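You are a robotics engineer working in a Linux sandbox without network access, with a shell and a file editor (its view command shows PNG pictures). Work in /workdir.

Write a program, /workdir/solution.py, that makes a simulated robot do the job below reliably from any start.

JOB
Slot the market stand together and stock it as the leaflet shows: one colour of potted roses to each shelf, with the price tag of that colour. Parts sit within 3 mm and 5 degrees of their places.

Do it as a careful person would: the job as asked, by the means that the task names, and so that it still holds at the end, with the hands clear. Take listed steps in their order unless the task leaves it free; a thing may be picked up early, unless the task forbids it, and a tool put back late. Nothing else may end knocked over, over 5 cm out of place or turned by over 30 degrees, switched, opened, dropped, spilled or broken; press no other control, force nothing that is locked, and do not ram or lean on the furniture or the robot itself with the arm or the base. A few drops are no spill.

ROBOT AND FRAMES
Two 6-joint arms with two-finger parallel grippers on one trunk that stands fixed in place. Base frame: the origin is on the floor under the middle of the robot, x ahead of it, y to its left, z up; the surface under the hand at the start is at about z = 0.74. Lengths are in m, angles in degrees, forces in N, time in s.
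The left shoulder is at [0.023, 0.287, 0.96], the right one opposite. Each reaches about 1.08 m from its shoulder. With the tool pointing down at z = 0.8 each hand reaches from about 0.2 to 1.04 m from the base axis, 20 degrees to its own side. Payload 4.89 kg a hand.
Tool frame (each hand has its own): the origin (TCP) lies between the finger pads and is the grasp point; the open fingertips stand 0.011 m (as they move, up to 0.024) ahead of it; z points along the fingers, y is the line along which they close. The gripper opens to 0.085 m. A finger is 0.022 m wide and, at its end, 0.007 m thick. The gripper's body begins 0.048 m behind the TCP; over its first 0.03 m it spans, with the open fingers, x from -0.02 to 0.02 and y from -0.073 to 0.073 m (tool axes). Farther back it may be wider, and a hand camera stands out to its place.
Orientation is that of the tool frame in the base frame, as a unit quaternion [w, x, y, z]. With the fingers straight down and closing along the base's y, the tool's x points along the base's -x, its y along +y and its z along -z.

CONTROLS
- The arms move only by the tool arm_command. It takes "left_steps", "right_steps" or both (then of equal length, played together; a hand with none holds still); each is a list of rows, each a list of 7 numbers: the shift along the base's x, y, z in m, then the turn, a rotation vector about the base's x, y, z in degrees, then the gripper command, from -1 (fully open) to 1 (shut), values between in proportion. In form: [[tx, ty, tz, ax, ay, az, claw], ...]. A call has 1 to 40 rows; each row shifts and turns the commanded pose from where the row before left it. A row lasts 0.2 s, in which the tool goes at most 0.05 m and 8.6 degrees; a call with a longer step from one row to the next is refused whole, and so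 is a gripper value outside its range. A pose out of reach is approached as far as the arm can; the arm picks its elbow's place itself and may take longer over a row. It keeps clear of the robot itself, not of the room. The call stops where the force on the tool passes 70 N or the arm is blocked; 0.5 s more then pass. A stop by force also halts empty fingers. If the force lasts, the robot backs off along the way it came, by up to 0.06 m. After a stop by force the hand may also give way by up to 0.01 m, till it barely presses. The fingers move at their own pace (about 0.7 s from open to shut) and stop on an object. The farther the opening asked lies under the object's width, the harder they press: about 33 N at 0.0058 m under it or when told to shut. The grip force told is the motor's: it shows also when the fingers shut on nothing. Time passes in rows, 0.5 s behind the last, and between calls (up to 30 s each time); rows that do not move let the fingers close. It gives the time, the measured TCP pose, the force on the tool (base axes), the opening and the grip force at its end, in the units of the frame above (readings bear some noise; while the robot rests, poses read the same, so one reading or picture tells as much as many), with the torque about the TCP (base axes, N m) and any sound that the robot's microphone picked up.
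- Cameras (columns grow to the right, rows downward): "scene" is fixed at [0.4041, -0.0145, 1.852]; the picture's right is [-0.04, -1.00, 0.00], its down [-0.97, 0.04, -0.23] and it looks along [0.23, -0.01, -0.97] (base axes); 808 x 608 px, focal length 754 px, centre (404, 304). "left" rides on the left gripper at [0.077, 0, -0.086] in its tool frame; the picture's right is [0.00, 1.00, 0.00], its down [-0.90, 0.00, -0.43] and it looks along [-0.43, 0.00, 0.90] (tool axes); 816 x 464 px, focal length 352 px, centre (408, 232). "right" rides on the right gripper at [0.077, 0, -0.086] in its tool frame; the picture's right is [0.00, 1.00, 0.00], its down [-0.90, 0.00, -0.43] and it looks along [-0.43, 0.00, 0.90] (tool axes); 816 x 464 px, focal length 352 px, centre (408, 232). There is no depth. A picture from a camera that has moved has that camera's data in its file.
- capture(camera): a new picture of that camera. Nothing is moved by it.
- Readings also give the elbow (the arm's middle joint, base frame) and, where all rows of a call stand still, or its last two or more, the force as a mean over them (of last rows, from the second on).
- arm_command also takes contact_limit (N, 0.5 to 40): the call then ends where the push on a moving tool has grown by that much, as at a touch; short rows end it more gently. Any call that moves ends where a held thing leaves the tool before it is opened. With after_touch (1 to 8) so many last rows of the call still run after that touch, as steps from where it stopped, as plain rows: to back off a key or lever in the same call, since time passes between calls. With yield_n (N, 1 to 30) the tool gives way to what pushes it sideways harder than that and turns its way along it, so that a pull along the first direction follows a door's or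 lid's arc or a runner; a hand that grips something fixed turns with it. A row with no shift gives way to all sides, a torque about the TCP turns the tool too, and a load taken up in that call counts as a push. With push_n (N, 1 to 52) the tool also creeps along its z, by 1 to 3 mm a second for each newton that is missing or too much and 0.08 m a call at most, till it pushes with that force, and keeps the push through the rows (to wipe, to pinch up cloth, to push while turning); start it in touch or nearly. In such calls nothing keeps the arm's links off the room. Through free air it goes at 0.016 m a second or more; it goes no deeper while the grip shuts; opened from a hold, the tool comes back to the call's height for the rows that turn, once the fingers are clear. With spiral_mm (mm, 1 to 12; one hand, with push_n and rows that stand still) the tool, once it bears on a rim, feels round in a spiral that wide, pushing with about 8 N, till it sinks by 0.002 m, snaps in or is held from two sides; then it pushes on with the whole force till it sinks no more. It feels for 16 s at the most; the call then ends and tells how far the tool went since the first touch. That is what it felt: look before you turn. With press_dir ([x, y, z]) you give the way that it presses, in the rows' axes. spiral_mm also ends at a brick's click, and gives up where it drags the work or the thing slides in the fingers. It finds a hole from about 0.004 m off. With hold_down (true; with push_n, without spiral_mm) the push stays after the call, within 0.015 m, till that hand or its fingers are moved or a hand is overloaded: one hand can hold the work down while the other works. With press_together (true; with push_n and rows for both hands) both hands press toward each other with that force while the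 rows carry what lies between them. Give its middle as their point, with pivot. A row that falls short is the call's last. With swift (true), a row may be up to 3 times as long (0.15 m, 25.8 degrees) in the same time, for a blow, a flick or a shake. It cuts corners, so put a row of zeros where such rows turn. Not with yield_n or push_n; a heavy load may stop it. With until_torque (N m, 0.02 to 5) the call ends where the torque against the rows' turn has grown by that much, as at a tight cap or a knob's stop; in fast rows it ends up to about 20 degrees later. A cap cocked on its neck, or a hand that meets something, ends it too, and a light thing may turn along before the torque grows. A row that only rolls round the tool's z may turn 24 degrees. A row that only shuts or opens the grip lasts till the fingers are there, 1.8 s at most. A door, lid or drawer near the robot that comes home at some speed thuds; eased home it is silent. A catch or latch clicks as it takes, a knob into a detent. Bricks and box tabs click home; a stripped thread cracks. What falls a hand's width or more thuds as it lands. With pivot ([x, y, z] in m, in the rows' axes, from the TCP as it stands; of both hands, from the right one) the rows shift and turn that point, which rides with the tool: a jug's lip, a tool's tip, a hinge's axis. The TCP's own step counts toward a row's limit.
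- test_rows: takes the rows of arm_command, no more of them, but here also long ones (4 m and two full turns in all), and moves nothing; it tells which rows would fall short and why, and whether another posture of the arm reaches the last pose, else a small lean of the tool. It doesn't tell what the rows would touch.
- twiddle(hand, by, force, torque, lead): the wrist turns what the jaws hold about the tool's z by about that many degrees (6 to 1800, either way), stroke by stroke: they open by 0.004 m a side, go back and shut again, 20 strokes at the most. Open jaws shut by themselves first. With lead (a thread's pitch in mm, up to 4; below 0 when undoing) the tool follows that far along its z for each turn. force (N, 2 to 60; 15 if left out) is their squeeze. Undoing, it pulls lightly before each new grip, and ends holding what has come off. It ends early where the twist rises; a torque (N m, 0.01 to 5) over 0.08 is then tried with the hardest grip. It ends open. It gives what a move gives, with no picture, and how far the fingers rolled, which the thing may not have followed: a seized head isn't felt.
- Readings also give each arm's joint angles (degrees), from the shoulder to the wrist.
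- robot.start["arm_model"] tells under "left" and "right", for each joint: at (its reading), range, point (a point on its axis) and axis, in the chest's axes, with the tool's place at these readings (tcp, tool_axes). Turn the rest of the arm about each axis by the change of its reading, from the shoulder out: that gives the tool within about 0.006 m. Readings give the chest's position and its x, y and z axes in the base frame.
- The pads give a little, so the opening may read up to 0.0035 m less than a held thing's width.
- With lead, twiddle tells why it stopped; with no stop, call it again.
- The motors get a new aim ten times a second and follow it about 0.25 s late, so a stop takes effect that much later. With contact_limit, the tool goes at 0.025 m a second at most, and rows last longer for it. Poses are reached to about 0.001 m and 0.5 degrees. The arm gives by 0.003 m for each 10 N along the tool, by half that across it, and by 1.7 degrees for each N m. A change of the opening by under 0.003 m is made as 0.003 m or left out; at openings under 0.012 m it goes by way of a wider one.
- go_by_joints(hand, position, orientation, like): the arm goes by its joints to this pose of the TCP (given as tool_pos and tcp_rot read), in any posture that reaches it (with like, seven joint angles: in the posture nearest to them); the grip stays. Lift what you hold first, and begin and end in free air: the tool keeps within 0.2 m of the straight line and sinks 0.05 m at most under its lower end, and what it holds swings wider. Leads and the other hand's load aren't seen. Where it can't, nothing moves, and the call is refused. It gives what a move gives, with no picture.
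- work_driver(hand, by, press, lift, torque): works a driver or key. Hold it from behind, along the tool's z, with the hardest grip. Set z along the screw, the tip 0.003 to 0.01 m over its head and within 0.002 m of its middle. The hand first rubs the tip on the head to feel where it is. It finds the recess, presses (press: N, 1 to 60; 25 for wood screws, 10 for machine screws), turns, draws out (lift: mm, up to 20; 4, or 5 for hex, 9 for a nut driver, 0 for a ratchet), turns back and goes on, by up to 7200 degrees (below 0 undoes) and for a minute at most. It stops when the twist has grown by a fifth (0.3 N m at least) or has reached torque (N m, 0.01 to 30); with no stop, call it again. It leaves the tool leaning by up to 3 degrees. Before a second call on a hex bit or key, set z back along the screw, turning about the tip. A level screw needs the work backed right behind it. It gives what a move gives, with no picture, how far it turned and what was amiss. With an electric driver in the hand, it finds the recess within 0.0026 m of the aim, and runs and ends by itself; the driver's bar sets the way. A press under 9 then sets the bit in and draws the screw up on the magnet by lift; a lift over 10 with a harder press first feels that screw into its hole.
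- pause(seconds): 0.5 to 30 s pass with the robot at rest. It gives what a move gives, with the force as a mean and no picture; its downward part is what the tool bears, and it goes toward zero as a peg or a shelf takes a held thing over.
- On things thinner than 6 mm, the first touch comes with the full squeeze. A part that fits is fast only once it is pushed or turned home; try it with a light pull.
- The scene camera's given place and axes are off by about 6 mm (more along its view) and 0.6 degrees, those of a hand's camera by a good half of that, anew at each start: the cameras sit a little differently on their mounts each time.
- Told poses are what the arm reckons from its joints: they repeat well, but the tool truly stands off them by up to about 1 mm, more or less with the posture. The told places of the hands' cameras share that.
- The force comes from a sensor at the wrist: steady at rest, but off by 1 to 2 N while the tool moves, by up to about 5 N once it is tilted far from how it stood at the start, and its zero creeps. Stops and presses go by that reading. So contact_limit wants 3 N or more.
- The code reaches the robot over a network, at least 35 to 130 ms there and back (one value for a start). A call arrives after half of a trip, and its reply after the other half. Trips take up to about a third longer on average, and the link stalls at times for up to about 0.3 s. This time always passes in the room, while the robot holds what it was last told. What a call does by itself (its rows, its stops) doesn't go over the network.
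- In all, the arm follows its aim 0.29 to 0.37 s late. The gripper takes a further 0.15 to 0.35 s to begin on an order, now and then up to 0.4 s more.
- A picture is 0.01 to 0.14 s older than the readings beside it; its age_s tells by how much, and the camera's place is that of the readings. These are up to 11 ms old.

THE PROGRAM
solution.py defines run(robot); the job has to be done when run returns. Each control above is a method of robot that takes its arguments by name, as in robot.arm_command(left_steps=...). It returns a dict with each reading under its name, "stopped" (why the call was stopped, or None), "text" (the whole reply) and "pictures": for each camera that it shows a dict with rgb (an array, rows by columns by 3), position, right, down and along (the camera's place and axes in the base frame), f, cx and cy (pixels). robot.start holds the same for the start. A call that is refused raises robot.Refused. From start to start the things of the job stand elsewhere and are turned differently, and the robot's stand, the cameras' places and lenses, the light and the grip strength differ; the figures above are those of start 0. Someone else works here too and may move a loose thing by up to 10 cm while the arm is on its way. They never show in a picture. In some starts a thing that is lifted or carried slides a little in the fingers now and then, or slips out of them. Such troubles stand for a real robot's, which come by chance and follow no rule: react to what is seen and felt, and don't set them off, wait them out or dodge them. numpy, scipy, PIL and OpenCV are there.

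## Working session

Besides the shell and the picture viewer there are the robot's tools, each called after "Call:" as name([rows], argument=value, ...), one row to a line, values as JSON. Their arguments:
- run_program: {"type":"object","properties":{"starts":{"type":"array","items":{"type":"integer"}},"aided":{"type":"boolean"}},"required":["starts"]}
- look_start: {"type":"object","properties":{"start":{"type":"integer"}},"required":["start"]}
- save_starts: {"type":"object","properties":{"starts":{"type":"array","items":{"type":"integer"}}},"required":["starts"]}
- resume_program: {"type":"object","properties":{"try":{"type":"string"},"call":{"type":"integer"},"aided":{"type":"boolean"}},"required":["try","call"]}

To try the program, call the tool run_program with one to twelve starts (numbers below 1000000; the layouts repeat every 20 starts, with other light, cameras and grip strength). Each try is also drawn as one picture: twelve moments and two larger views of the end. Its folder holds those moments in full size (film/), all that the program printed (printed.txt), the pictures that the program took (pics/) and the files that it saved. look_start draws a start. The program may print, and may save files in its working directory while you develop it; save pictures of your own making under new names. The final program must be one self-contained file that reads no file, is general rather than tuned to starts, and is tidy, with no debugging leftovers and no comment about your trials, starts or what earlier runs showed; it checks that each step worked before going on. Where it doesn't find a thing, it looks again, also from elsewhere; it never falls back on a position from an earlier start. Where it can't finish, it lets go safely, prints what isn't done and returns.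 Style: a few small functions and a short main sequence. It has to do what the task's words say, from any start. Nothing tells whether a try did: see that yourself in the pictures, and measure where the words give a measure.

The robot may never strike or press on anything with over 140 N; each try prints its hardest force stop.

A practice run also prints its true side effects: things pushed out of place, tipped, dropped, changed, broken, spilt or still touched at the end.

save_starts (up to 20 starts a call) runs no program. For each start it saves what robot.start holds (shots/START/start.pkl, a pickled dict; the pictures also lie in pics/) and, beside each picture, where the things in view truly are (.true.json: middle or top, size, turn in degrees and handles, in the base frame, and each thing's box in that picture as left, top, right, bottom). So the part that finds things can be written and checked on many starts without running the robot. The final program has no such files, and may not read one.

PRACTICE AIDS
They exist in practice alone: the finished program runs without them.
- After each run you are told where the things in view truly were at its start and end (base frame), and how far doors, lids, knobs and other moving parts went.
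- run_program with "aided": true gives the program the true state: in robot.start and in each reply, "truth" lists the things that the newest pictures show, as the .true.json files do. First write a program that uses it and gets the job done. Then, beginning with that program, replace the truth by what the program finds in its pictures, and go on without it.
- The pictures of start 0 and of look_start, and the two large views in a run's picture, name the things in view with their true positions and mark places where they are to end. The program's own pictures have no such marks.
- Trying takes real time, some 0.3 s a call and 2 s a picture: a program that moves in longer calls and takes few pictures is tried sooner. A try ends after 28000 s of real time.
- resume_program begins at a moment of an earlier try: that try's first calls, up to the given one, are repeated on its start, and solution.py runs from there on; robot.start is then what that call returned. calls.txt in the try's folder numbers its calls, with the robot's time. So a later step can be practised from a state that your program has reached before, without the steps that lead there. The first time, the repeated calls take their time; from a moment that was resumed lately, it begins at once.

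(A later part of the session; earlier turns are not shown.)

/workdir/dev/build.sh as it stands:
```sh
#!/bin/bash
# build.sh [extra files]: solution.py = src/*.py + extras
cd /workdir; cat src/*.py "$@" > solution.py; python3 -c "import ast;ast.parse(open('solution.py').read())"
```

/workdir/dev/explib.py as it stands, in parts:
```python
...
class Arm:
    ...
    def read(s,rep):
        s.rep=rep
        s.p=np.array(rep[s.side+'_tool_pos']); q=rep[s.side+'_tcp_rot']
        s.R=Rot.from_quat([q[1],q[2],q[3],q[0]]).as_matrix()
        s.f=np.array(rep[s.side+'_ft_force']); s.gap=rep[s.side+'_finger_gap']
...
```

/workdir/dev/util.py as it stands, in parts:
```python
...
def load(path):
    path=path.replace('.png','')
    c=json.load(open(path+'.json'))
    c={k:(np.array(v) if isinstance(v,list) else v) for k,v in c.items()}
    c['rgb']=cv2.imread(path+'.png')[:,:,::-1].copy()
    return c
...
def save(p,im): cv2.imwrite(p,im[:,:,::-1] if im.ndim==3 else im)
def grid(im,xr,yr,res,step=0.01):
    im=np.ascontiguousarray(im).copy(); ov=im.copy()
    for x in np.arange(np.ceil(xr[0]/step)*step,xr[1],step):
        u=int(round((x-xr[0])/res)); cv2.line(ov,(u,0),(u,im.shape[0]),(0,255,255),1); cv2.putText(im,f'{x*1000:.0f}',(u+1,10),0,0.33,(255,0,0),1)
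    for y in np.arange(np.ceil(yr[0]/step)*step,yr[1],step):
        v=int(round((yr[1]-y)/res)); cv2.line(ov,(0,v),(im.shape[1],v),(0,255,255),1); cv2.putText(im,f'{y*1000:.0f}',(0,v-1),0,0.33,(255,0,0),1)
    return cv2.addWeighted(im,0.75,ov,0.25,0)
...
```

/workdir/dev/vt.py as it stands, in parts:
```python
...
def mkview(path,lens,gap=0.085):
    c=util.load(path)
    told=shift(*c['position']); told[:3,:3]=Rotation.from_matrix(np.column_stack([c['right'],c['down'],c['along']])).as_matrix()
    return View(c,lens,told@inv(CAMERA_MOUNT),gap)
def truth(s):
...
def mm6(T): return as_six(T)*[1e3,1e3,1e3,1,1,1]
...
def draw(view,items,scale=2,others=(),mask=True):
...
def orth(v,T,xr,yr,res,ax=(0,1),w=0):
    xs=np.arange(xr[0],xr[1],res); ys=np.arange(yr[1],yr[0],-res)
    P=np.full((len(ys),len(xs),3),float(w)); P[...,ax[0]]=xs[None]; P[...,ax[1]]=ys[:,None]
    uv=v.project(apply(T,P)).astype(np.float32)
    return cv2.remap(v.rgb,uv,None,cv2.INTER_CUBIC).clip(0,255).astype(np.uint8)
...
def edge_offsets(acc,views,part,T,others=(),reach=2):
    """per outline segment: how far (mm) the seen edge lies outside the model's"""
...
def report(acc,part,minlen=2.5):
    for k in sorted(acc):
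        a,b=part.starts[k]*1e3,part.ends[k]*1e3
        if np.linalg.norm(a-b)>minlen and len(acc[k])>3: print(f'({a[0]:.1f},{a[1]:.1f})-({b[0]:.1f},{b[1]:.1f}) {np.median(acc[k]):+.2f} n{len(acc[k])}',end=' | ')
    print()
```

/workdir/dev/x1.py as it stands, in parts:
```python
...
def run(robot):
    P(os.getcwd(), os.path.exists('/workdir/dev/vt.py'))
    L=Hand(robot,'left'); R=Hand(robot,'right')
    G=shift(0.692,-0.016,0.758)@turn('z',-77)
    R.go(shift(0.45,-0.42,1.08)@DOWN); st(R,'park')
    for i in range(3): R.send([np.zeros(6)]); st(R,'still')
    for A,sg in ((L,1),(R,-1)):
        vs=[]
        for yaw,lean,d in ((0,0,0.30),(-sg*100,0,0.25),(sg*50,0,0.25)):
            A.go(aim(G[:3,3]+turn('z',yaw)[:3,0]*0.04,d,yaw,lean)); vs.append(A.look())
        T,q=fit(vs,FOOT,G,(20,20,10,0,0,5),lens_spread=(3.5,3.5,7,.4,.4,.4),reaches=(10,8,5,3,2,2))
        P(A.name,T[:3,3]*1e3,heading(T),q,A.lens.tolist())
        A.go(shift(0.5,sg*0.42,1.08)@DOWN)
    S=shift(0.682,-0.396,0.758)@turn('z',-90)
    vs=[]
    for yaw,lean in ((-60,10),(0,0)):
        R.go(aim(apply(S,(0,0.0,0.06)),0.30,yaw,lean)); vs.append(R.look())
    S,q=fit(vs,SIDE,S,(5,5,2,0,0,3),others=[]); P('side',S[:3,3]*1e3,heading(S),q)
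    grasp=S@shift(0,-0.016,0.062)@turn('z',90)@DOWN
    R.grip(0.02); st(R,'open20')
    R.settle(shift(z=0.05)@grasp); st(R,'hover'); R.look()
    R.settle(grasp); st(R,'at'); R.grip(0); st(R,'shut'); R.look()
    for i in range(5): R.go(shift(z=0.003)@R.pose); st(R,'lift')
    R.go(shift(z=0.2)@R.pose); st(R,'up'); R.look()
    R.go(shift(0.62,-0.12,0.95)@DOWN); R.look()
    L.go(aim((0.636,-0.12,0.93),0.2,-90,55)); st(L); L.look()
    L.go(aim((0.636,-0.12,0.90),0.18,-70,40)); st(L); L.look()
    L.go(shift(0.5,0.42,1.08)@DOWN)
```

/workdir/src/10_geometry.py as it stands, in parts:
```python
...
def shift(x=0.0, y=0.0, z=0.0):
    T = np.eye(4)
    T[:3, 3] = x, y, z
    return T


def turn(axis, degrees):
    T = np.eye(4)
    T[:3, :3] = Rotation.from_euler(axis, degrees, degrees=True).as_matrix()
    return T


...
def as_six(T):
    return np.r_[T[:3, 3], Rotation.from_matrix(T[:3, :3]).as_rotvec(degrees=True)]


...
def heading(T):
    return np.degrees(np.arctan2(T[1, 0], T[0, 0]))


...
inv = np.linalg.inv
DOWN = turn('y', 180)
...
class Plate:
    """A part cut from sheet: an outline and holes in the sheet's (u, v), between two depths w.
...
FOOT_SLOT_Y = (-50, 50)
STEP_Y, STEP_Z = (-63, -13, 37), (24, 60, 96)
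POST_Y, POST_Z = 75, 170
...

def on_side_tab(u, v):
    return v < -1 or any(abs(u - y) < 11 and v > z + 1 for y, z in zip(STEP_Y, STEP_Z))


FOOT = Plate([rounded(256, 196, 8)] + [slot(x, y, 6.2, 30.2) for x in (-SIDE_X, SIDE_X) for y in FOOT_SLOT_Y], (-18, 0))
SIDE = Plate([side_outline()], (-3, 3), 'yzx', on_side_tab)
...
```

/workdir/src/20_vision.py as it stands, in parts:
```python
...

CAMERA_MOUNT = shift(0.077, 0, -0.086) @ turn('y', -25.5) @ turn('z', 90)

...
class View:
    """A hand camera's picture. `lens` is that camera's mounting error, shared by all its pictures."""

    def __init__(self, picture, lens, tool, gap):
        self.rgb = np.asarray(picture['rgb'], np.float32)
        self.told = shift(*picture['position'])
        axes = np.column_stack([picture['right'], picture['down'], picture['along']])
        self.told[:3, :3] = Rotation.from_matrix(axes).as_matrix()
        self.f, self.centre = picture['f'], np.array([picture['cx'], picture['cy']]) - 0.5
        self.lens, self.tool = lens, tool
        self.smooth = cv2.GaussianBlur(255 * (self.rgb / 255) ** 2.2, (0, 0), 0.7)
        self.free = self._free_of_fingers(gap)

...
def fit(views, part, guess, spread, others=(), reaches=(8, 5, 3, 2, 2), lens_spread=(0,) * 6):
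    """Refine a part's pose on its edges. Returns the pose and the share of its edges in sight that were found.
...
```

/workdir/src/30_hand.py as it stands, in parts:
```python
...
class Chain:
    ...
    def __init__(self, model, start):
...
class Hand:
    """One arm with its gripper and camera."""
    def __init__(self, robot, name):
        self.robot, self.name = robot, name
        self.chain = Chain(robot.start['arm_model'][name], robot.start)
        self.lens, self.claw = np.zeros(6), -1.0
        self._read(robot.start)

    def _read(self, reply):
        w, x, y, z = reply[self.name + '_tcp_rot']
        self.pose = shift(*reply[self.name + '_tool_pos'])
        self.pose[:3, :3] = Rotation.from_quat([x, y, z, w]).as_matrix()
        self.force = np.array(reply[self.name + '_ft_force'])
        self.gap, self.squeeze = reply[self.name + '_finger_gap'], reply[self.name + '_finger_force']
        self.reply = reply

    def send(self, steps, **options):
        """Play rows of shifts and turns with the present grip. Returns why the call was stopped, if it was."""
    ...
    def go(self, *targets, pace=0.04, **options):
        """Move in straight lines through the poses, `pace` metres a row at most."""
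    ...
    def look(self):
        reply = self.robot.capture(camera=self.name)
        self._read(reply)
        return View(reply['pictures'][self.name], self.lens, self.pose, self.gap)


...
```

```bash
cd /workdir; python3 - <<'E'
import re
p='src/30_hand.py'; s=open(p).read()
s=s.replace("""        reply = self.robot.capture(camera=self.name)
        self._read(reply)
        return View(reply['pictures'][self.name], self.lens, self.pose, self.gap)""","""        return View(self.robot.capture(camera=self.name)['pictures'][self.name], self.lens, self.gap)""")
open(p,'w').write(s)
p='src/20_vision.py'; s=open(p).read()
s=s.replace("def __init__(self, picture, lens, tool, gap):","def __init__(self, picture, lens, gap):").replace("self.lens, self.tool = lens, tool","self.lens, self.tool = lens, self.told @ inv(CAMERA_MOUNT)").replace("turn('y', -25.5)","turn('y', -25.53)")
open(p,'w').write(s)
p='dev/vt.py'; s=open(p).read()
s=s.replace("return View(c,lens,told@inv(CAMERA_MOUNT),gap)","return View(c,lens,gap)")
open(p,'w').write(s)
E
cd dev; python3 - <<'E'
from vt import *
d=[]
for s in range(20):
    st=pickle.load(open(f'/workdir/shots/{s}/start.pkl','rb'))
    for c in('left','right'):
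        class R: start=st
        h=Hand(R,c); v=View(st['pictures'][c],np.zeros(6),0.085); d.append(mm6(inv(h.pose)@v.tool))
print(np.mean(d,0),np.std(d,0))
E
cd ..; dev/build.sh dev/x1.py
```

```text
[ 0.02 -0.09  0.02 -0.01  0.04  0.02] [0.59 0.62 0.74 0.06 0.05 0.05]
```

Call:
run_program(starts=[0], aided=true)

```text
start 0: the program ran to its end; ended at 67 s after 48 calls; force stops 0; side effects: ds side0 is still touched; picture: runs/006_start0/film.png
truly, at the start (base frame, m): stand foot middle [0.692, -0.016, 0.749], turned -77.0 degrees; stepped side middle [0.682, -0.396, 0.837], turned -90.0 degrees; stepped side middle [0.681, -0.441, 0.837], turned -90.0 degrees; stand shelf middle [0.658, 0.406, 0.773], turned 5.0 degrees; potted rose middle [0.637, -0.282, 0.782], turned -90.0 degrees; potted rose middle [0.569, -0.22, 0.782], turned -90.0 degrees; potted rose middle [0.695, -0.359, 0.782], turned -25.0 degrees; price tag middle [0.786, -0.288, 0.767], turned -90.0 degrees; stand shelf middle [0.664, 0.334, 0.773], turned 5.0 degrees; potted rose middle [0.569, -0.344, 0.782], turned -90.0 degrees; potted rose middle [0.823, -0.432, 0.782], turned -74.0 degrees; potted rose middle [0.705, -0.283, 0.782], turned -90.0 degrees; price tag middle [0.786, -0.35, 0.767], turned -90.0 degrees; stand shelf middle [0.67, 0.261, 0.773], turned 5.0 degrees; potted rose middle [0.637, -0.22, 0.782], turned -90.0 degrees; potted rose middle [0.54, -0.273, 0.782], turned 35.0 degrees
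truly, at the end (base frame, m): stand foot middle [0.692, -0.016, 0.749], turned -77.0 degrees; stepped side middle [0.636, -0.12, 0.966], turned -90.0 degrees; stepped side middle [0.681, -0.441, 0.837], turned -90.0 degrees; stand shelf middle [0.658, 0.406, 0.773], turned 5.0 degrees; potted rose middle [0.637, -0.282, 0.782], turned -90.0 degrees; potted rose middle [0.569, -0.22, 0.782], turned -90.0 degrees; potted rose middle [0.695, -0.359, 0.782], turned -25.0 degrees; price tag middle [0.786, -0.288, 0.767], turned -90.0 degrees; stand shelf middle [0.664, 0.334, 0.773], turned 5.0 degrees; potted rose middle [0.569, -0.344, 0.782], turned -90.0 degrees; potted rose middle [0.823, -0.432, 0.782], turned -74.0 degrees; potted rose middle [0.705, -0.283, 0.782], turned -90.0 degrees; price tag middle [0.786, -0.35, 0.767], turned -90.0 degrees; stand shelf middle [0.67, 0.261, 0.773], turned 5.0 degrees; potted rose middle [0.637, -0.22, 0.782], turned -90.0 degrees; potted rose middle [0.54, -0.273, 0.782], turned 35.0 degrees
```

```bash
cd /workdir/runs; d=$(ls -d 0* | tail -1); echo $d; cat $d/log.txt; ls $d/pics | grep png | tr '\n' ' '; tail -n 2 $d/calls.txt
```

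```text
006_start0
/workdir/runs/006_start0 True
park 1.5 [ 449.8 -420.3 1080.2] tilt [ 0.11 -0.23  0.  ] F [-0.1  0.   0.2] M [-0.01, 0.03, 0.0] gap 0.0851 0.1 None
still 2.4 [ 449.9 -420.  1080. ] tilt [0. 0. 0.] F [0.1 0.1 0.2] M [-0.02, 0.04, -0.01] gap 0.0851 0.0 None
still 3.2 [ 449.9 -420.  1080. ] tilt [ 0.   -0.11  0.  ] F [0.1 0.1 0.3] M [-0.02, 0.04, -0.01] gap 0.0851 0.2 None
still 4.1 [ 449.9 -420.  1080. ] tilt [ 0.   -0.11  0.  ] F [0.1 0.  0.1] M [-0.01, 0.04, -0.01] gap 0.0851 0.0 None
left [691.03 -15.87 759.01] -76.20394611598233 0.9229583975346687 [-0.001735462690915855, 0.0034478533937341367, 0.0018797090950132904, -0.02481027808857927, 0.5858853334706575, -0.4101235775744999]
right [691.69 -15.65 756.87] -76.87681167315458 0.9546979865771812 [0.00047702039344736733, 0.0003590219273043032, -0.0007475176383148855, -0.25204806291887, -0.3627559882022227, 0.016559460414482047]
side [ 681.5  -394.99  759.02] -90.28175576613165 0.6980802792321117
open20 39.2 [ 629.2 -396.3 1003.3] tilt [-0.   -0.11  0.11] F [ 0.4 -0.4  0.1] M [0.07, 0.06, -0.01] gap 0.02 0.0 None
hover 44.0 [ 665.1 -395.3  871.5] tilt [ 0.    0.   -0.46] F [0.6 0.1 0.2] M [-0.01, 0.1, -0.01] gap 0.02 0.0 None
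at 47.9 [ 665.3 -394.6  821.6] tilt [ 0.    0.   -0.46] F [1.  0.1 0.6] M [-0.02, 0.17, 0.01] gap 0.02 0.1 None
shut 49.2 [ 665.4 -395.2  820.6] tilt [ 0.    0.11 -0.46] F [ 0.1 -0.3  0.2] M [0.07, 0.06, 0.0] gap 0.0059 31.8 None
lift 50.2 [ 665.5 -395.3  823.4] tilt [ 0.    0.11 -0.46] F [ 1.2 -0.8 -0.9] M [0.11, 0.21, -0.01] gap 0.0059 31.3 None
lift 51.0 [ 665.3 -395.2  826.6] tilt [ 0.    0.11 -0.46] F [ 0.8 -0.1 -0.7] M [0.0, 0.15, -0.02] gap 0.0059 31.4 None
lift 51.9 [ 665.6 -395.2  830.1] tilt [ 0.    0.11 -0.46] F [ 0.1 -0.7 -1.5] M [0.1, 0.05, -0.02] gap 0.0059 32.1 None
lift 52.8 [ 665.4 -395.   832.9] tilt [ 0.    0.11 -0.46] F [-0.3 -0.9 -0.7] M [0.13, -0.01, 0.01] gap 0.0059 31.9 None
lift 53.7 [ 665.4 -395.1  835.9] tilt [ 0.    0.11 -0.46] F [ 0.  -0.4 -0.6] M [0.05, 0.03, -0.02] gap 0.0059 31.7 None
up 55.6 [ 665.4 -395.2 1036.2] tilt [ 0.    0.11 -0.46] F [ 0.5 -0.1 -0.9] M [0.01, 0.11, -0.03] gap 0.0059 32.1 None
 61.5 [635.3 -37.7 976.9] tilt [-42.67 -42.8  -82.19] F [ 4.5  0.3 -2.2] M [-0.3, 0.33, -0.44] gap 0.0851 0.0 None
 63.0 [620.1 -73.5 958.1] tilt [-24.47 -34.91 -66.96] F [ 2.3  1.  -1.6] M [-0.25, 0.17, -0.16] gap 0.0851 0.2 None
000_left.png 000_right.png 000_scene.png 007_left.png 009_left.png 012_left.png 016_right.png 018_right.png 021_right.png 025_right.png 027_right.png 034_right.png 041_right.png 049_right.png 052_right.png 054_left.png 057_left.png 47 63.0 s capture
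48 66.5 s arm_command
```

```bash
cd /workdir/dev; cat > t3.py <<'E'
from vt import *
D='/workdir/runs/006_start0/pics/'
lL=np.array([-0.81e-3,2.11e-3,2.88e-3,-0.16,0.32,0]); lR=np.array([1.16e-3,1.35e-3,-2.18e-3,-0.19,-0.54,0.23])
vs=[mkview(D+n,lL) for n in('054_left','057_left')]
G=shift(0.636,-0.12,0.888)@turn('z',-90)
T,q=fit(vs,SIDE,G,(5,5,5,2,2,2)); print(mm6(inv(G)@T),q)
acc={}; edge_offsets(acc,vs,SIDE,T,reach=4); report(acc,SIDE)
a=draw(vs[0],[(SIDE,T)],2,mask=False)[100:800,400:1250]
v=mkview(D+'052_right',lR,0.006); T2,q=fit([v],SIDE,G,(5,5,5,2,2,2)); print(mm6(inv(T)@T2),q, mm6(inv(v.tool)@T2))
b=draw(v,[(SIDE,T2)],2)[100:800,450:1200]
util.save('/workdir/dev/v.png',np.hstack([a,b]))
E
python3 t3.py
```

```text
[-2.7  -0.62  0.37 -0.03  1.82  0.7 ] 0.6358381502890174
(-88.0,0.0)-(-65.0,0.0) +1.79 n18 | (-65.0,0.0)-(-65.0,-12.0) +0.67 n7 | (-65.0,-12.0)-(-35.0,-12.0) +0.52 n22 | (-35.0,-12.0)-(-35.0,0.0) -1.00 n7 | (-35.0,0.0)-(35.0,0.0) +1.12 n30 | (35.0,0.0)-(35.0,-12.0) -0.45 n6 | (35.0,-12.0)-(65.0,-12.0) -0.26 n21 | (65.0,-12.0)-(65.0,0.0) -1.41 n4 | (65.0,0.0)-(88.0,0.0) +0.18 n14 | (88.0,0.0)-(88.0,170.0) -0.54 n8 | (62.0,170.0)-(62.0,96.0) -0.26 n31 | (62.0,96.0)-(47.0,96.0) +0.09 n12 | (47.0,96.0)-(47.0,103.0) -0.01 n4 | (47.0,103.0)-(27.0,103.0) +0.34 n16 | (27.0,103.0)-(27.0,96.0) +0.08 n4 | (27.0,96.0)-(12.0,96.0) +0.03 n12 | (12.0,96.0)-(12.0,60.0) +0.12 n40 | (12.0,60.0)-(-3.0,60.0) +0.08 n21 | (-3.0,60.0)-(-3.0,67.0) -0.10 n4 | (-23.0,60.0)-(-38.0,60.0) -0.01 n13 | (-38.0,60.0)-(-38.0,24.0) -0.05 n25 | (-38.0,24.0)-(-53.0,24.0) +0.24 n24 | (-53.0,24.0)-(-53.0,31.0) +0.23 n4 | (-53.0,31.0)-(-73.0,31.0) +0.28 n13 | (-73.0,31.0)-(-73.0,24.0) -0.31 n4 | (-73.0,24.0)-(-88.0,24.0) -0.04 n23 | (-88.0,24.0)-(-88.0,0.0) -0.62 n18 | 
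[ 1.77  1.37  0.59  0.22 -1.78 -0.96] 0.9302325581395349 [ -16.22    0.03   61.15 -127.59  126.85    0.2 ]
```

View /workdir/dev/v.png

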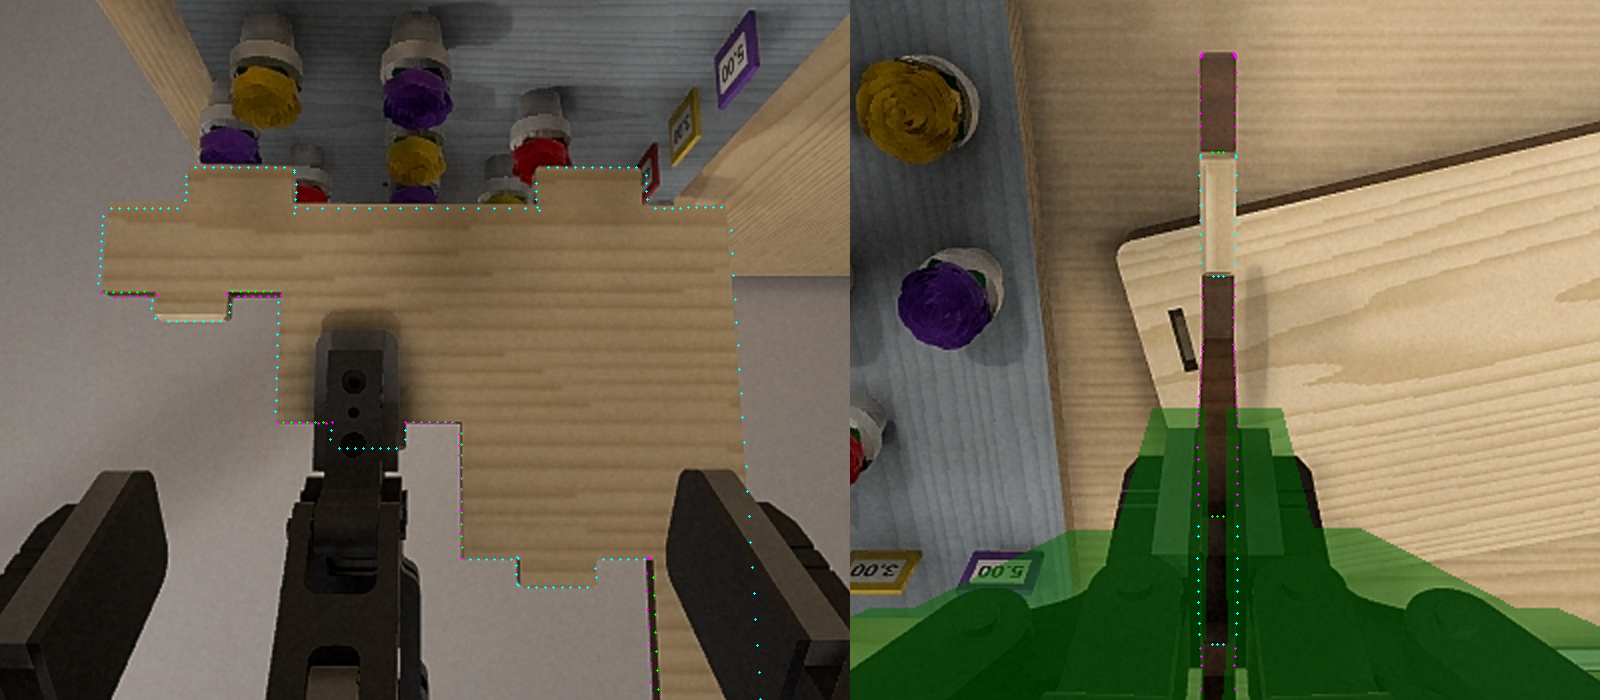

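```bash
cd /workdir/dev; cat > t3.py <<'E'
from vt import *
D='/workdir/runs/006_start0/pics/'
lL=np.array([-0.81e-3,2.11e-3,2.88e-3,-0.16,0.32,0]); lR=np.array([1.16e-3,1.35e-3,-2.18e-3,-0.19,-0.54,0.23])
G=shift(0.636,-0.12,0.888)@turn('z',-90)
ims=[]
for n in('054_left','057_left'):
    v=mkview(D+n,lL)
    T,q=fit([v],SIDE,G,(5,5,5,2,2,2)); print(mm6(inv(G)@T),q)
    acc={}; edge_offsets(acc,[v],SIDE,T,reach=3); report(acc,SIDE)
    xr=(-.092,-.025); yr=(-.016,.036); res=0.0001
    ims.append(util.grid(orth(v,T,xr,yr,res,(1,2),-0.003),xr,yr,res,0.005))
util.save('/workdir/dev/v.png',np.hstack(ims))
E
python3 t3.py
```

```text
[-3.81 -0.8   0.61 -0.22  1.76 -0.2 ] 0.6176470588235294
(-88.0,0.0)-(-65.0,0.0) +1.48 n8 | (-65.0,-12.0)-(-35.0,-12.0) +0.34 n11 | (-35.0,0.0)-(35.0,0.0) +1.08 n15 | (35.0,-12.0)-(65.0,-12.0) -0.20 n11 | (65.0,-12.0)-(65.0,0.0) -1.32 n4 | (65.0,0.0)-(88.0,0.0) +0.61 n6 | (88.0,0.0)-(88.0,170.0) -0.39 n7 | (62.0,170.0)-(62.0,96.0) -0.00 n24 | (62.0,96.0)-(47.0,96.0) +0.02 n6 | (47.0,103.0)-(27.0,103.0) +0.07 n8 | (27.0,96.0)-(12.0,96.0) -0.17 n6 | (12.0,96.0)-(12.0,60.0) -0.15 n22 | (12.0,60.0)-(-3.0,60.0) +0.02 n9 | (-23.0,60.0)-(-38.0,60.0) -0.08 n6 | (-38.0,60.0)-(-38.0,24.0) -0.78 n10 | (-38.0,24.0)-(-53.0,24.0) +0.24 n12 | (-53.0,31.0)-(-73.0,31.0) +0.30 n7 | (-73.0,24.0)-(-88.0,24.0) +0.03 n11 | 
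[-2.98 -0.52  0.39  0.28  2.18  1.38] 0.6932270916334662
(-88.0,0.0)-(-65.0,0.0) +1.44 n9 | (-65.0,0.0)-(-65.0,-12.0) +0.87 n4 | (-65.0,-12.0)-(-35.0,-12.0) +0.17 n11 | (-35.0,-12.0)-(-35.0,0.0) -1.24 n4 | (-35.0,0.0)-(35.0,0.0) +0.67 n15 | (35.0,-12.0)-(65.0,-12.0) -1.01 n10 | (65.0,0.0)-(88.0,0.0) -0.21 n8 | (62.0,170.0)-(62.0,96.0) +0.03 n7 | (62.0,96.0)-(47.0,96.0) -0.36 n6 | (47.0,103.0)-(27.0,103.0) +0.23 n8 | (27.0,96.0)-(12.0,96.0) -0.22 n6 | (12.0,96.0)-(12.0,60.0) +0.01 n19 | (12.0,60.0)-(-3.0,60.0) -0.00 n12 | (-23.0,60.0)-(-38.0,60.0) +0.05 n8 | (-38.0,60.0)-(-38.0,24.0) +0.08 n15 | (-38.0,24.0)-(-53.0,24.0) +0.33 n12 | (-53.0,31.0)-(-73.0,31.0) -0.03 n6 | (-73.0,24.0)-(-88.0,24.0) +0.05 n12 | (-88.0,24.0)-(-88.0,0.0) -0.13 n9 | 
```

View /workdir/dev/v.png

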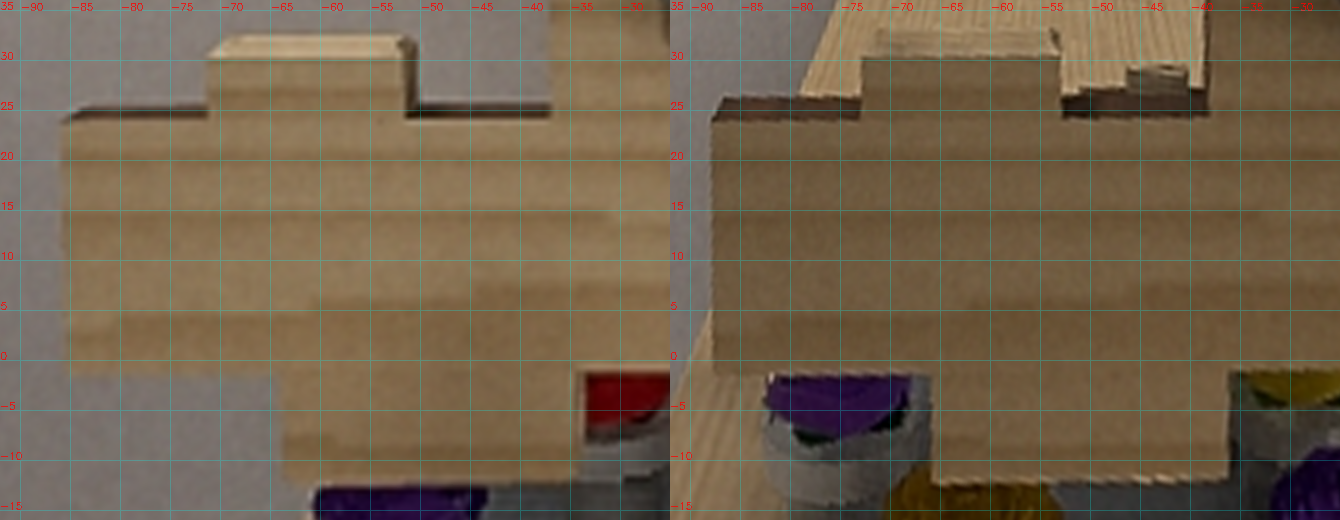

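```bash
cd /workdir/dev; cat > t4.py <<'E'
from vt import *
import vt
D='/workdir/runs/006_start0/pics/'
lL=np.array([-0.81e-3,2.11e-3,2.88e-3,-0.16,0.32,0]); lR=np.array([1.16e-3,1.35e-3,-2.18e-3,-0.19,-0.54,0.23])
G=shift(0.636,-0.12,0.888)@turn('z',-90)
def outline(z0,rise,th,bt,pz,nd):
    ring = [(-88, 0)]
    for y in FOOT_SLOT_Y: ring += [(y - 15, 0), (y - 15, -bt), (y + 15, -bt), (y + 15, 0)]
    ring += [(88, 0), (88, pz), (POST_Y + 3.1, pz), (POST_Y + 3.1, pz - nd), (POST_Y - 3.1, pz - nd),(POST_Y - 3.1, pz), (62, pz)]
    Z=[z0,z0+rise,z0+2*rise]
    for y, z in zip(STEP_Y[::-1], Z[::-1]): ring += [(y + 25, z), (y + 10, z), (y + 10, z + th), (y - 10, z + th), (y - 10, z), (y - 25, z)]
    return Plate([ring],(-3,3),'yzx',lambda u,v: v<-1 or any(abs(u-y)<11 and v>z+1 for y,z in zip(STEP_Y,Z)))
for z0 in (25,26):
  S=outline(z0,36,6,10.5,170,14); print('z0',z0)
  acc={}
  for n in('054_left','057_left'):
    v=mkview(D+n,lL)
    T,q=fit([v],S,G,(5,5,5,2,2,2),reaches=(8,5,3,2,2,2,2)); print(mm6(inv(G)@T),q)
    edge_offsets(acc,[v],S,T,reach=3)
  report(acc,S)
S=outline(26,36,6,10.5,170,14)
G=shift(0.682,-0.396,0.758)@turn('z',-90); G2=shift(0.681,-0.441,0.758)@turn('z',-90)
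vs=[mkview(D+n,lR) for n in ('025_right','027_right')]+[mkview('/workdir/runs/003_start0/pics/041_right',lR)]
acc={}
for g,o in((G,G2),(G2,G)):
    T,q=fit(vs,S,g,(5,5,5,1,1,2),[(S,o)]); print(mm6(inv(g)@T),q); edge_offsets(acc,vs,S,T,[(S,o)],reach=3)
report(acc,S)
E
python3 t4.py
```

```text
z0 25
[-3.92 -0.83 -0.45 -0.23  1.77 -0.22] 0.6462093862815884
[-2.38 -0.49 -0.66  0.25  1.7   0.98] 0.6558704453441295
(-88.0,0.0)-(-65.0,0.0) +0.47 n17 | (-65.0,0.0)-(-65.0,-10.5) +0.00 n8 | (-65.0,-10.5)-(-35.0,-10.5) +0.86 n22 | (-35.0,-10.5)-(-35.0,0.0) -1.14 n7 | (-35.0,0.0)-(35.0,0.0) -0.01 n30 | (35.0,0.0)-(35.0,-10.5) -0.43 n6 | (35.0,-10.5)-(65.0,-10.5) +0.18 n21 | (65.0,-10.5)-(65.0,0.0) -1.29 n4 | (65.0,0.0)-(88.0,0.0) -0.56 n14 | (88.0,0.0)-(88.0,170.0) -0.44 n7 | (78.1,170.0)-(78.1,156.0) -0.37 n4 | (62.0,170.0)-(62.0,97.0) -0.01 n31 | (62.0,97.0)-(47.0,97.0) +0.03 n12 | (47.0,97.0)-(47.0,103.0) -0.03 n4 | (47.0,103.0)-(27.0,103.0) +1.12 n12 | (27.0,103.0)-(27.0,97.0) +0.02 n4 | (27.0,97.0)-(12.0,97.0) -0.12 n12 | (12.0,97.0)-(12.0,61.0) +0.03 n41 | (12.0,61.0)-(-3.0,61.0) +0.04 n21 | (-3.0,61.0)-(-3.0,67.0) -0.00 n4 | (-23.0,61.0)-(-38.0,61.0) -0.02 n14 | (-38.0,61.0)-(-38.0,25.0) -0.15 n26 | (-38.0,25.0)-(-53.0,25.0) +0.28 n24 | (-53.0,25.0)-(-53.0,31.0) -0.01 n4 | (-53.0,31.0)-(-73.0,31.0) -0.89 n13 | (-73.0,31.0)-(-73.0,25.0) -0.76 n4 | (-73.0,25.0)-(-88.0,25.0) +0.09 n23 | (-88.0,25.0)-(-88.0,0.0) -0.09 n10 | 
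z0 26
[-1.62 -0.54 -1.53  0.01  0.52 -0.06] 0.6900369003690037
[-0.69 -0.56 -1.72  0.2   0.36  0.32] 0.7023809523809523
(-88.0,0.0)-(-65.0,0.0) -0.02 n18 | (-65.0,0.0)-(-65.0,-10.5) +0.58 n8 | (-65.0,-10.5)-(-35.0,-10.5) +0.73 n22 | (-35.0,-10.5)-(-35.0,0.0) -0.92 n7 | (-35.0,0.0)-(35.0,0.0) -0.18 n30 | (35.0,0.0)-(35.0,-10.5) +1.08 n6 | (35.0,-10.5)-(65.0,-10.5) +0.45 n22 | (65.0,-10.5)-(65.0,0.0) -1.18 n8 | (65.0,0.0)-(88.0,0.0) -0.33 n16 | (88.0,0.0)-(88.0,170.0) -0.13 n9 | (78.1,170.0)-(78.1,156.0) -0.14 n4 | (62.0,170.0)-(62.0,98.0) -0.00 n31 | (62.0,98.0)-(47.0,98.0) -0.03 n12 | (47.0,98.0)-(47.0,104.0) +0.07 n4 | (47.0,104.0)-(27.0,104.0) +1.06 n13 | (27.0,104.0)-(27.0,98.0) +0.05 n4 | (27.0,98.0)-(12.0,98.0) -0.05 n12 | (12.0,98.0)-(12.0,62.0) +0.00 n41 | (12.0,62.0)-(-3.0,62.0) -0.02 n21 | (-3.0,62.0)-(-3.0,68.0) +0.03 n4 | (-23.0,62.0)-(-38.0,62.0) -0.02 n15 | (-38.0,62.0)-(-38.0,26.0) -0.24 n25 | (-38.0,26.0)-(-53.0,26.0) +0.08 n24 | (-53.0,26.0)-(-53.0,32.0) +0.35 n4 | (-53.0,32.0)-(-73.0,32.0) +0.78 n13 | (-73.0,32.0)-(-73.0,26.0) -0.36 n4 | (-73.0,26.0)-(-88.0,26.0) -0.01 n23 | (-88.0,26.0)-(-88.0,0.0) -0.50 n20 | 
[-0.99 -0.69  0.43  0.1   0.09 -0.4 ] 0.7720670391061453
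[-0.73  0.1   0.18  0.14 -0.06 -0.51] 0.8571428571428571
(-88.0,0.0)-(-65.0,0.0) +0.21 n27 | (-65.0,0.0)-(-65.0,-10.5) +0.55 n7 | (-65.0,-10.5)-(-35.0,-10.5) -0.99 n13 | (-35.0,0.0)-(35.0,0.0) +0.17 n14 | (65.0,0.0)-(88.0,0.0) +0.45 n9 | (88.0,0.0)-(88.0,170.0) -0.05 n61 | (88.0,170.0)-(78.1,170.0) -0.01 n18 | (78.1,170.0)-(78.1,156.0) -0.05 n30 | (78.1,156.0)-(71.9,156.0) -0.07 n12 | (71.9,156.0)-(71.9,170.0) +0.26 n20 | (71.9,170.0)-(62.0,170.0) -0.09 n24 | (62.0,170.0)-(62.0,98.0) +0.02 n117 | (62.0,98.0)-(47.0,98.0) -0.04 n46 | (47.0,98.0)-(47.0,104.0) +0.04 n8 | (47.0,104.0)-(27.0,104.0) +0.60 n32 | (27.0,104.0)-(27.0,98.0) +0.06 n8 | (27.0,98.0)-(12.0,98.0) +0.07 n31 | (12.0,98.0)-(12.0,62.0) +0.01 n57 | (12.0,62.0)-(-3.0,62.0) -0.43 n45 | (-3.0,62.0)-(-3.0,68.0) -0.01 n7 | (-3.0,68.0)-(-23.0,68.0) +0.43 n32 | (-23.0,68.0)-(-23.0,62.0) -0.17 n7 | (-23.0,62.0)-(-38.0,62.0) -0.11 n42 | (-38.0,62.0)-(-38.0,26.0) +0.01 n68 | (-38.0,26.0)-(-53.0,26.0) -0.48 n37 | (-53.0,26.0)-(-53.0,32.0) -0.44 n10 | (-53.0,32.0)-(-73.0,32.0) +0.52 n28 | (-73.0,32.0)-(-73.0,26.0) -0.20 n10 | (-73.0,26.0)-(-88.0,26.0) -0.27 n42 | (-88.0,26.0)-(-88.0,0.0) +0.02 n59 | 
```

```bash
cd /workdir; python3 - <<'E'
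p='src/10_geometry.py'; s=open(p).read()
a=s.index("STEP_Y, STEP_Z ="); b=s.index("def on_side_tab")
s=s[:a]+'''STEP_Y, STEP_Z = (-62, -12, 38), (26, 62, 98)
POST_Y, POST_Z = 76, 170
HOLE_X, TAG_X = (-73.6, -20.8, 32.0), 78.2


def side_outline():
    ring = [(-87, 0)]
    for y in FOOT_SLOT_Y:
        ring += [(y - 15, 0), (y - 15, -11), (y + 15, -11), (y + 15, 0)]
    ring += [(89, 0), (89, POST_Z), (POST_Y + 3.1, POST_Z), (POST_Y + 3.1, POST_Z - 14), (POST_Y - 3.1, POST_Z - 14),
             (POST_Y - 3.1, POST_Z), (63, POST_Z)]
    for y, z in zip(STEP_Y[::-1], STEP_Z[::-1]):
        ring += [(y + 25, z), (y + 10, z), (y + 10, z + 6.5), (y - 10, z + 6.5), (y - 10, z), (y - 25, z)]
    return ring


'''+s[b:]
open(p,'w').write(s)
E
cat > dev/xlib.py <<'E'

import time, os
np.set_printoptions(precision=2,suppress=True,linewidth=170)
def P(*a):
    print(*a,file=open('log.txt','a'))
def mm6(T): return as_six(T)*[1e3,1e3,1e3,1,1,1]
def xyzh(T): return np.r_[T[:3,3]*1e3,heading(T)]
def st(h,tag=''):
    P(tag,h.reply['clock'],as_six(h.pose)[:3]*1e3,'F',h.force,'M',h.reply[h.name+'_moment'],'gap',h.gap,h.reply['stopped'] or '', *[l for l in h.reply['text'].split('\n') if not l.startswith(('left','right','chest','clock','stopped'))])
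Z=np.zeros(6)
def hands(robot):
    import pickle
    if 'arm_model' not in robot.start:
        robot.start['arm_model']=pickle.load(open('/workdir/shots/0/start.pkl','rb'))['arm_model']
    L=Hand(robot,'left'); R=Hand(robot,'right')
    L.lens[:]=[-0.81e-3,2.11e-3,2.88e-3,-0.16,0.32,0]; R.lens[:]=[1.16e-3,1.35e-3,-2.18e-3,-0.19,-0.54,0.23]
    return L,R
E
cat > dev/x2.py <<'E'
def run(robot):
    L,R=hands(robot); R.claw=1.0
    F=shift(0.6917,-0.0157,0.7583)@turn('z',-77)
    held=inv(shift(0,-0.015,0.062)@turn('z',90)@DOWN)
    goal=F@shift(-0.110)
    A=goal@shift(0.045,0,0.03)@inv(held)
    R.go(shift(z=0.08)@A,A)
    for n in (0,1,2):
        if n: R.send([Z]*n)
        v=R.look(); P('err read',mm6(inv(A)@R.pose),'cam',mm6(inv(A)@v.tool))
    S,q=fit([v],SIDE,v.tool@held,(1,4,4,3,1,1)); P('held',mm6(inv(v.tool@held)@S),q)
    F1,q=fit([v],FOOT,F,(3,3,1,0,0,1),[(SIDE,S)]); P('foot',mm6(inv(F)@F1),q)
    held=inv(v.tool)@S; goal=F1@shift(-0.110)
    A=goal@shift(0,0,0.016)@inv(held)
    R.go(A,pace=0.01); R.send([Z]*2)
    for i in range(3):
        v=R.look(); P('err read',mm6(inv(A)@R.pose),'cam',mm6(inv(A)@v.tool))
        d=np.r_[A[:3,3]-v.tool[:3,3],as_six(A@inv(v.tool))[3:]]
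        R.send([d,Z,Z])
    v=R.look()
    S,q=fit([v],SIDE,v.tool@held,(1,4,4,3,1,1)); P('held',mm6(inv(v.tool@held)@S),q)
    F2,q=fit([v],FOOT,F1,(3,3,1,0,0,1),[(SIDE,S)]); P('foot',mm6(inv(F)@F2),q, 'rel',mm6(inv(F2@shift(-0.110))@S))
    st(R,'hover')
    for i in range(16):
        R.send([[0,0,-0.0015,0,0,0],Z,Z]); st(R,'down')
        if R.force[2]>35: break
    v=R.look()
    S,q=fit([v],SIDE,v.tool@held,(1,4,4,3,1,1)); P('held',mm6(inv(v.tool@held)@S),q)
    F2,q=fit([v],FOOT,F1,(3,3,1,0,0,1),[(SIDE,S)]); P('foot',mm6(inv(F)@F2),q, 'rel',mm6(inv(F2@shift(-0.110))@S))
    for i in range(8):
        R.send([[0,0,0.002,0,0,0],Z,Z]); st(R,'up')
        if R.force[2]<-4: break
E
dev/build.sh dev/xlib.py dev/x2.py
```

```text
(no output)
```

Call:
resume_program(try="006_start0", call=48, aided=true)

```text
start 0: the program ran to its end; ended at 109 s after 40 calls; force stops 0; side effects: ds side0 is still touched; picture: runs/007_start0/film.png
truly, at the start (base frame, m): stand foot middle [0.692, -0.016, 0.749], turned -77.0 degrees; stepped side middle [0.682, -0.396, 0.837], turned -90.0 degrees; stepped side middle [0.681, -0.441, 0.837], turned -90.0 degrees; stand shelf middle [0.658, 0.406, 0.773], turned 5.0 degrees; potted rose middle [0.637, -0.282, 0.782], turned -90.0 degrees; potted rose middle [0.569, -0.22, 0.782], turned -90.0 degrees; potted rose middle [0.695, -0.359, 0.782], turned -25.0 degrees; price tag middle [0.786, -0.288, 0.767], turned -90.0 degrees; stand shelf middle [0.664, 0.334, 0.773], turned 5.0 degrees; potted rose middle [0.569, -0.344, 0.782], turned -90.0 degrees; potted rose middle [0.823, -0.432, 0.782], turned -74.0 degrees; potted rose middle [0.705, -0.283, 0.782], turned -90.0 degrees; price tag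 middle [0.786, -0.35, 0.767], turned -90.0 degrees; stand shelf middle [0.67, 0.261, 0.773], turned 5.0 degrees; potted rose middle [0.637, -0.22, 0.782], turned -90.0 degrees; potted rose middle [0.54, -0.273, 0.782], turned 35.0 degrees
truly, at the end (base frame, m): stand foot middle [0.692, -0.016, 0.749], turned -77.0 degrees; stepped side middle [0.668, 0.091, 0.847], turned -77.0 degrees; stepped side middle [0.681, -0.441, 0.837], turned -90.0 degrees; stand shelf middle [0.658, 0.406, 0.773], turned 5.0 degrees; potted rose middle [0.637, -0.282, 0.782], turned -90.0 degrees; potted rose middle [0.569, -0.22, 0.782], turned -90.0 degrees; potted rose middle [0.695, -0.359, 0.782], turned -25.0 degrees; price tag middle [0.786, -0.288, 0.767], turned -90.0 degrees; stand shelf middle [0.664, 0.334, 0.773], turned 5.0 degrees; potted rose middle [0.569, -0.344, 0.782], turned -90.0 degrees; potted rose middle [0.823, -0.432, 0.782], turned -74.0 degrees; potted rose middle [0.705, -0.283, 0.782], turned -90.0 degrees; price tag middle [0.786, -0.35, 0.767], turned -90.0 degrees; stand shelf middle [0.67, 0.261, 0.773], turned 5.0 degrees; potted rose middle [0.637, -0.22, 0.782], turned -90.0 degrees; potted rose middle [0.637, -0.344, 0.782], turned -90.0 degrees
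```

```bash
cd /workdir/runs; d=$(ls -d 0* | tail -1); echo $d; cat $d/log.txt; ls $d/pics | grep png | tr '\n' ' '; tail -n 2 $d/calls.txt
```

```text
007_start0
err read [-0.58  0.11  0.1   0.11  0.01 -0.44] cam [-0.82  0.09 -0.22  0.1   0.06 -0.44]
err read [-0.53 -0.08  0.    0.23  0.03 -0.44] cam [-0.78 -0.03 -0.51  0.11  0.07 -0.44]
err read [-0.53 -0.08  0.    0.23  0.03 -0.44] cam [-0.8   0.07 -0.51  0.11  0.07 -0.44]
held [-0.07  0.31 -2.23  0.25 -0.14 -0.31] 0.967741935483871
foot [ 0.29 -0.17  0.3   0.    0.   -0.12] 0.85
err read [ 0.37  0.22  0.1  -0.2  -0.29  0.32] cam [ 0.43  0.38 -0.39 -0.18 -0.24  0.23]
err read [-0.68 -0.13  0.29  0.07  0.43 -0.14] cam [-0.77  0.14 -0.48 -0.01  0.45 -0.18]
err read [ 0.91 -0.78  0.6   0.11  0.09 -0.14] cam [ 0.74 -0.46  0.17  0.12  0.02 -0.18]
held [ 0.03  0.59  3.42  1.89 -0.06 -0.01] 0.8681318681318682
foot [ 0.42 -0.68  0.46  0.    0.   -0.15] 0.967032967032967 rel [ 0.02  1.58 19.13  1.95  0.28 -0.32]
hover 77.7 [653.   87.6 838. ] F [ 1.  -0.2 -1.1] M [0.02, 0.19, 0.0] gap 0.0059 
down 79.1 [652.9  87.6 837.1] F [ 0.9 -0.2 -0.2] M [0.03, 0.16, 0.01] gap 0.0059 
down 80.4 [653.   87.4 834.9] F [ 0.9  0.2 -0.3] M [-0.04, 0.16, 0.01] gap 0.0059 
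down 81.7 [653.   87.4 833.7] F [ 0.7 -0.5 -0.1] M [0.05, 0.11, 0.02] gap 0.0059 
down 83.0 [652.9  87.4 832.5] F [ 0.9 -0.2 -0.5] M [0.02, 0.16, 0.01] gap 0.0059 
down 84.2 [652.5  87.3 831.3] F [-1.  -0.7  2.5] M [-0.05, 0.0, 0.05] gap 0.0059 
down 85.5 [652.5  87.3 828.6] F [ 0.2 -0.6  0. ] M [0.03, 0.09, 0.07] gap 0.0059 
down 86.8 [652.6  87.2 827.8] F [0.1 0.  0.5] M [-0.03, 0.07, 0.05] gap 0.0059 
down 88.1 [652.3  87.3 826.5] F [ 0.4 -0.7  0.3] M [0.09, 0.07, 0.06] gap 0.0059 
down 89.4 [652.3  87.2 824.5] F [ 0.1 -0.4 -0.2] M [0.04, 0.06, 0.04] gap 0.0059 
down 90.6 [652.4  87.  823.2] F [ 0.3 -0.5 -0.3] M [0.06, 0.06, 0.05] gap 0.0059 
down 91.9 [652.3  87.3 822.1] F [ 0.  -0.3 -0.2] M [0.02, 0.04, 0.03] gap 0.0059 
down 93.2 [652.3  87.4 820.8] F [ 0.2 -0.7  2.2] M [-0.04, 0.24, 0.03] gap 0.0059 
down 94.5 [652.3  87.4 820.8] F [-1.2 -1.5  4.1] M [0.08, -0.24, 0.04] gap 0.0059 
down 96.0 [652.3  87.5 820.7] F [-1.4 -1.8  5.9] M [0.05, -0.05, 0.05] gap 0.0059 
down 97.3 [652.4  87.6 820.6] F [-2.1 -2.1  9.9] M [-0.02, -0.01, 0.05] gap 0.0059 
down 98.6 [652.4  87.7 820.4] F [-2.5 -2.2 11.1] M [-0.06, 0.05, 0.05] gap 0.0059 
held [ 0.09  0.15  2.93  0.77 -0.13  0.02] 0.9325842696629213
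foot [ 0.17 -0.55  0.31  0.    0.   -0.18] 0.8289473684210527 rel [ 0.04  0.54  0.9   1.03  0.07 -0.18]
up 99.9 [652.3  87.5 820.1] F [-2.6 -2.4  8.9] M [-0.06, 0.02, 0.05] gap 0.0059 
up 101.2 [652.3  87.5 820.1] F [-0.6 -1.6  4. ] M [0.02, 0.06, 0.07] gap 0.0059 
up 102.5 [652.5  87.4 820.3] F [ 0.1 -0.9  0.9] M [0.04, -0.09, 0.05] gap 0.0059 
up 103.8 [652.3  87.4 822. ] F [ 1.1 -0.4 -1.4] M [0.0, 0.2, 0.03] gap 0.0059 
up 105.0 [652.2  87.2 823.9] F [ 1.1  0.  -1. ] M [-0.05, 0.18, 0.03] gap 0.0059 
up 106.3 [652.2  87.3 825.5] F [ 0.5 -0.3 -0.8] M [0.03, 0.11, 0.0] gap 0.0059 
up 107.6 [652.5  87.2 828.1] F [ 0.7 -1.1 -0.4] M [0.14, 0.14, 0.0] gap 0.0059 
up 108.9 [652.4  87.4 829.8] F [ 0.3 -0.4 -0.5] M [0.05, 0.09, 0.0] gap 0.0059 
062_right.png 064_right.png 066_right.png 069_right.png 072_right.png 074_right.png 076_right.png 097_right.png 87 107.6 s arm_command
88 108.9 s arm_command
```

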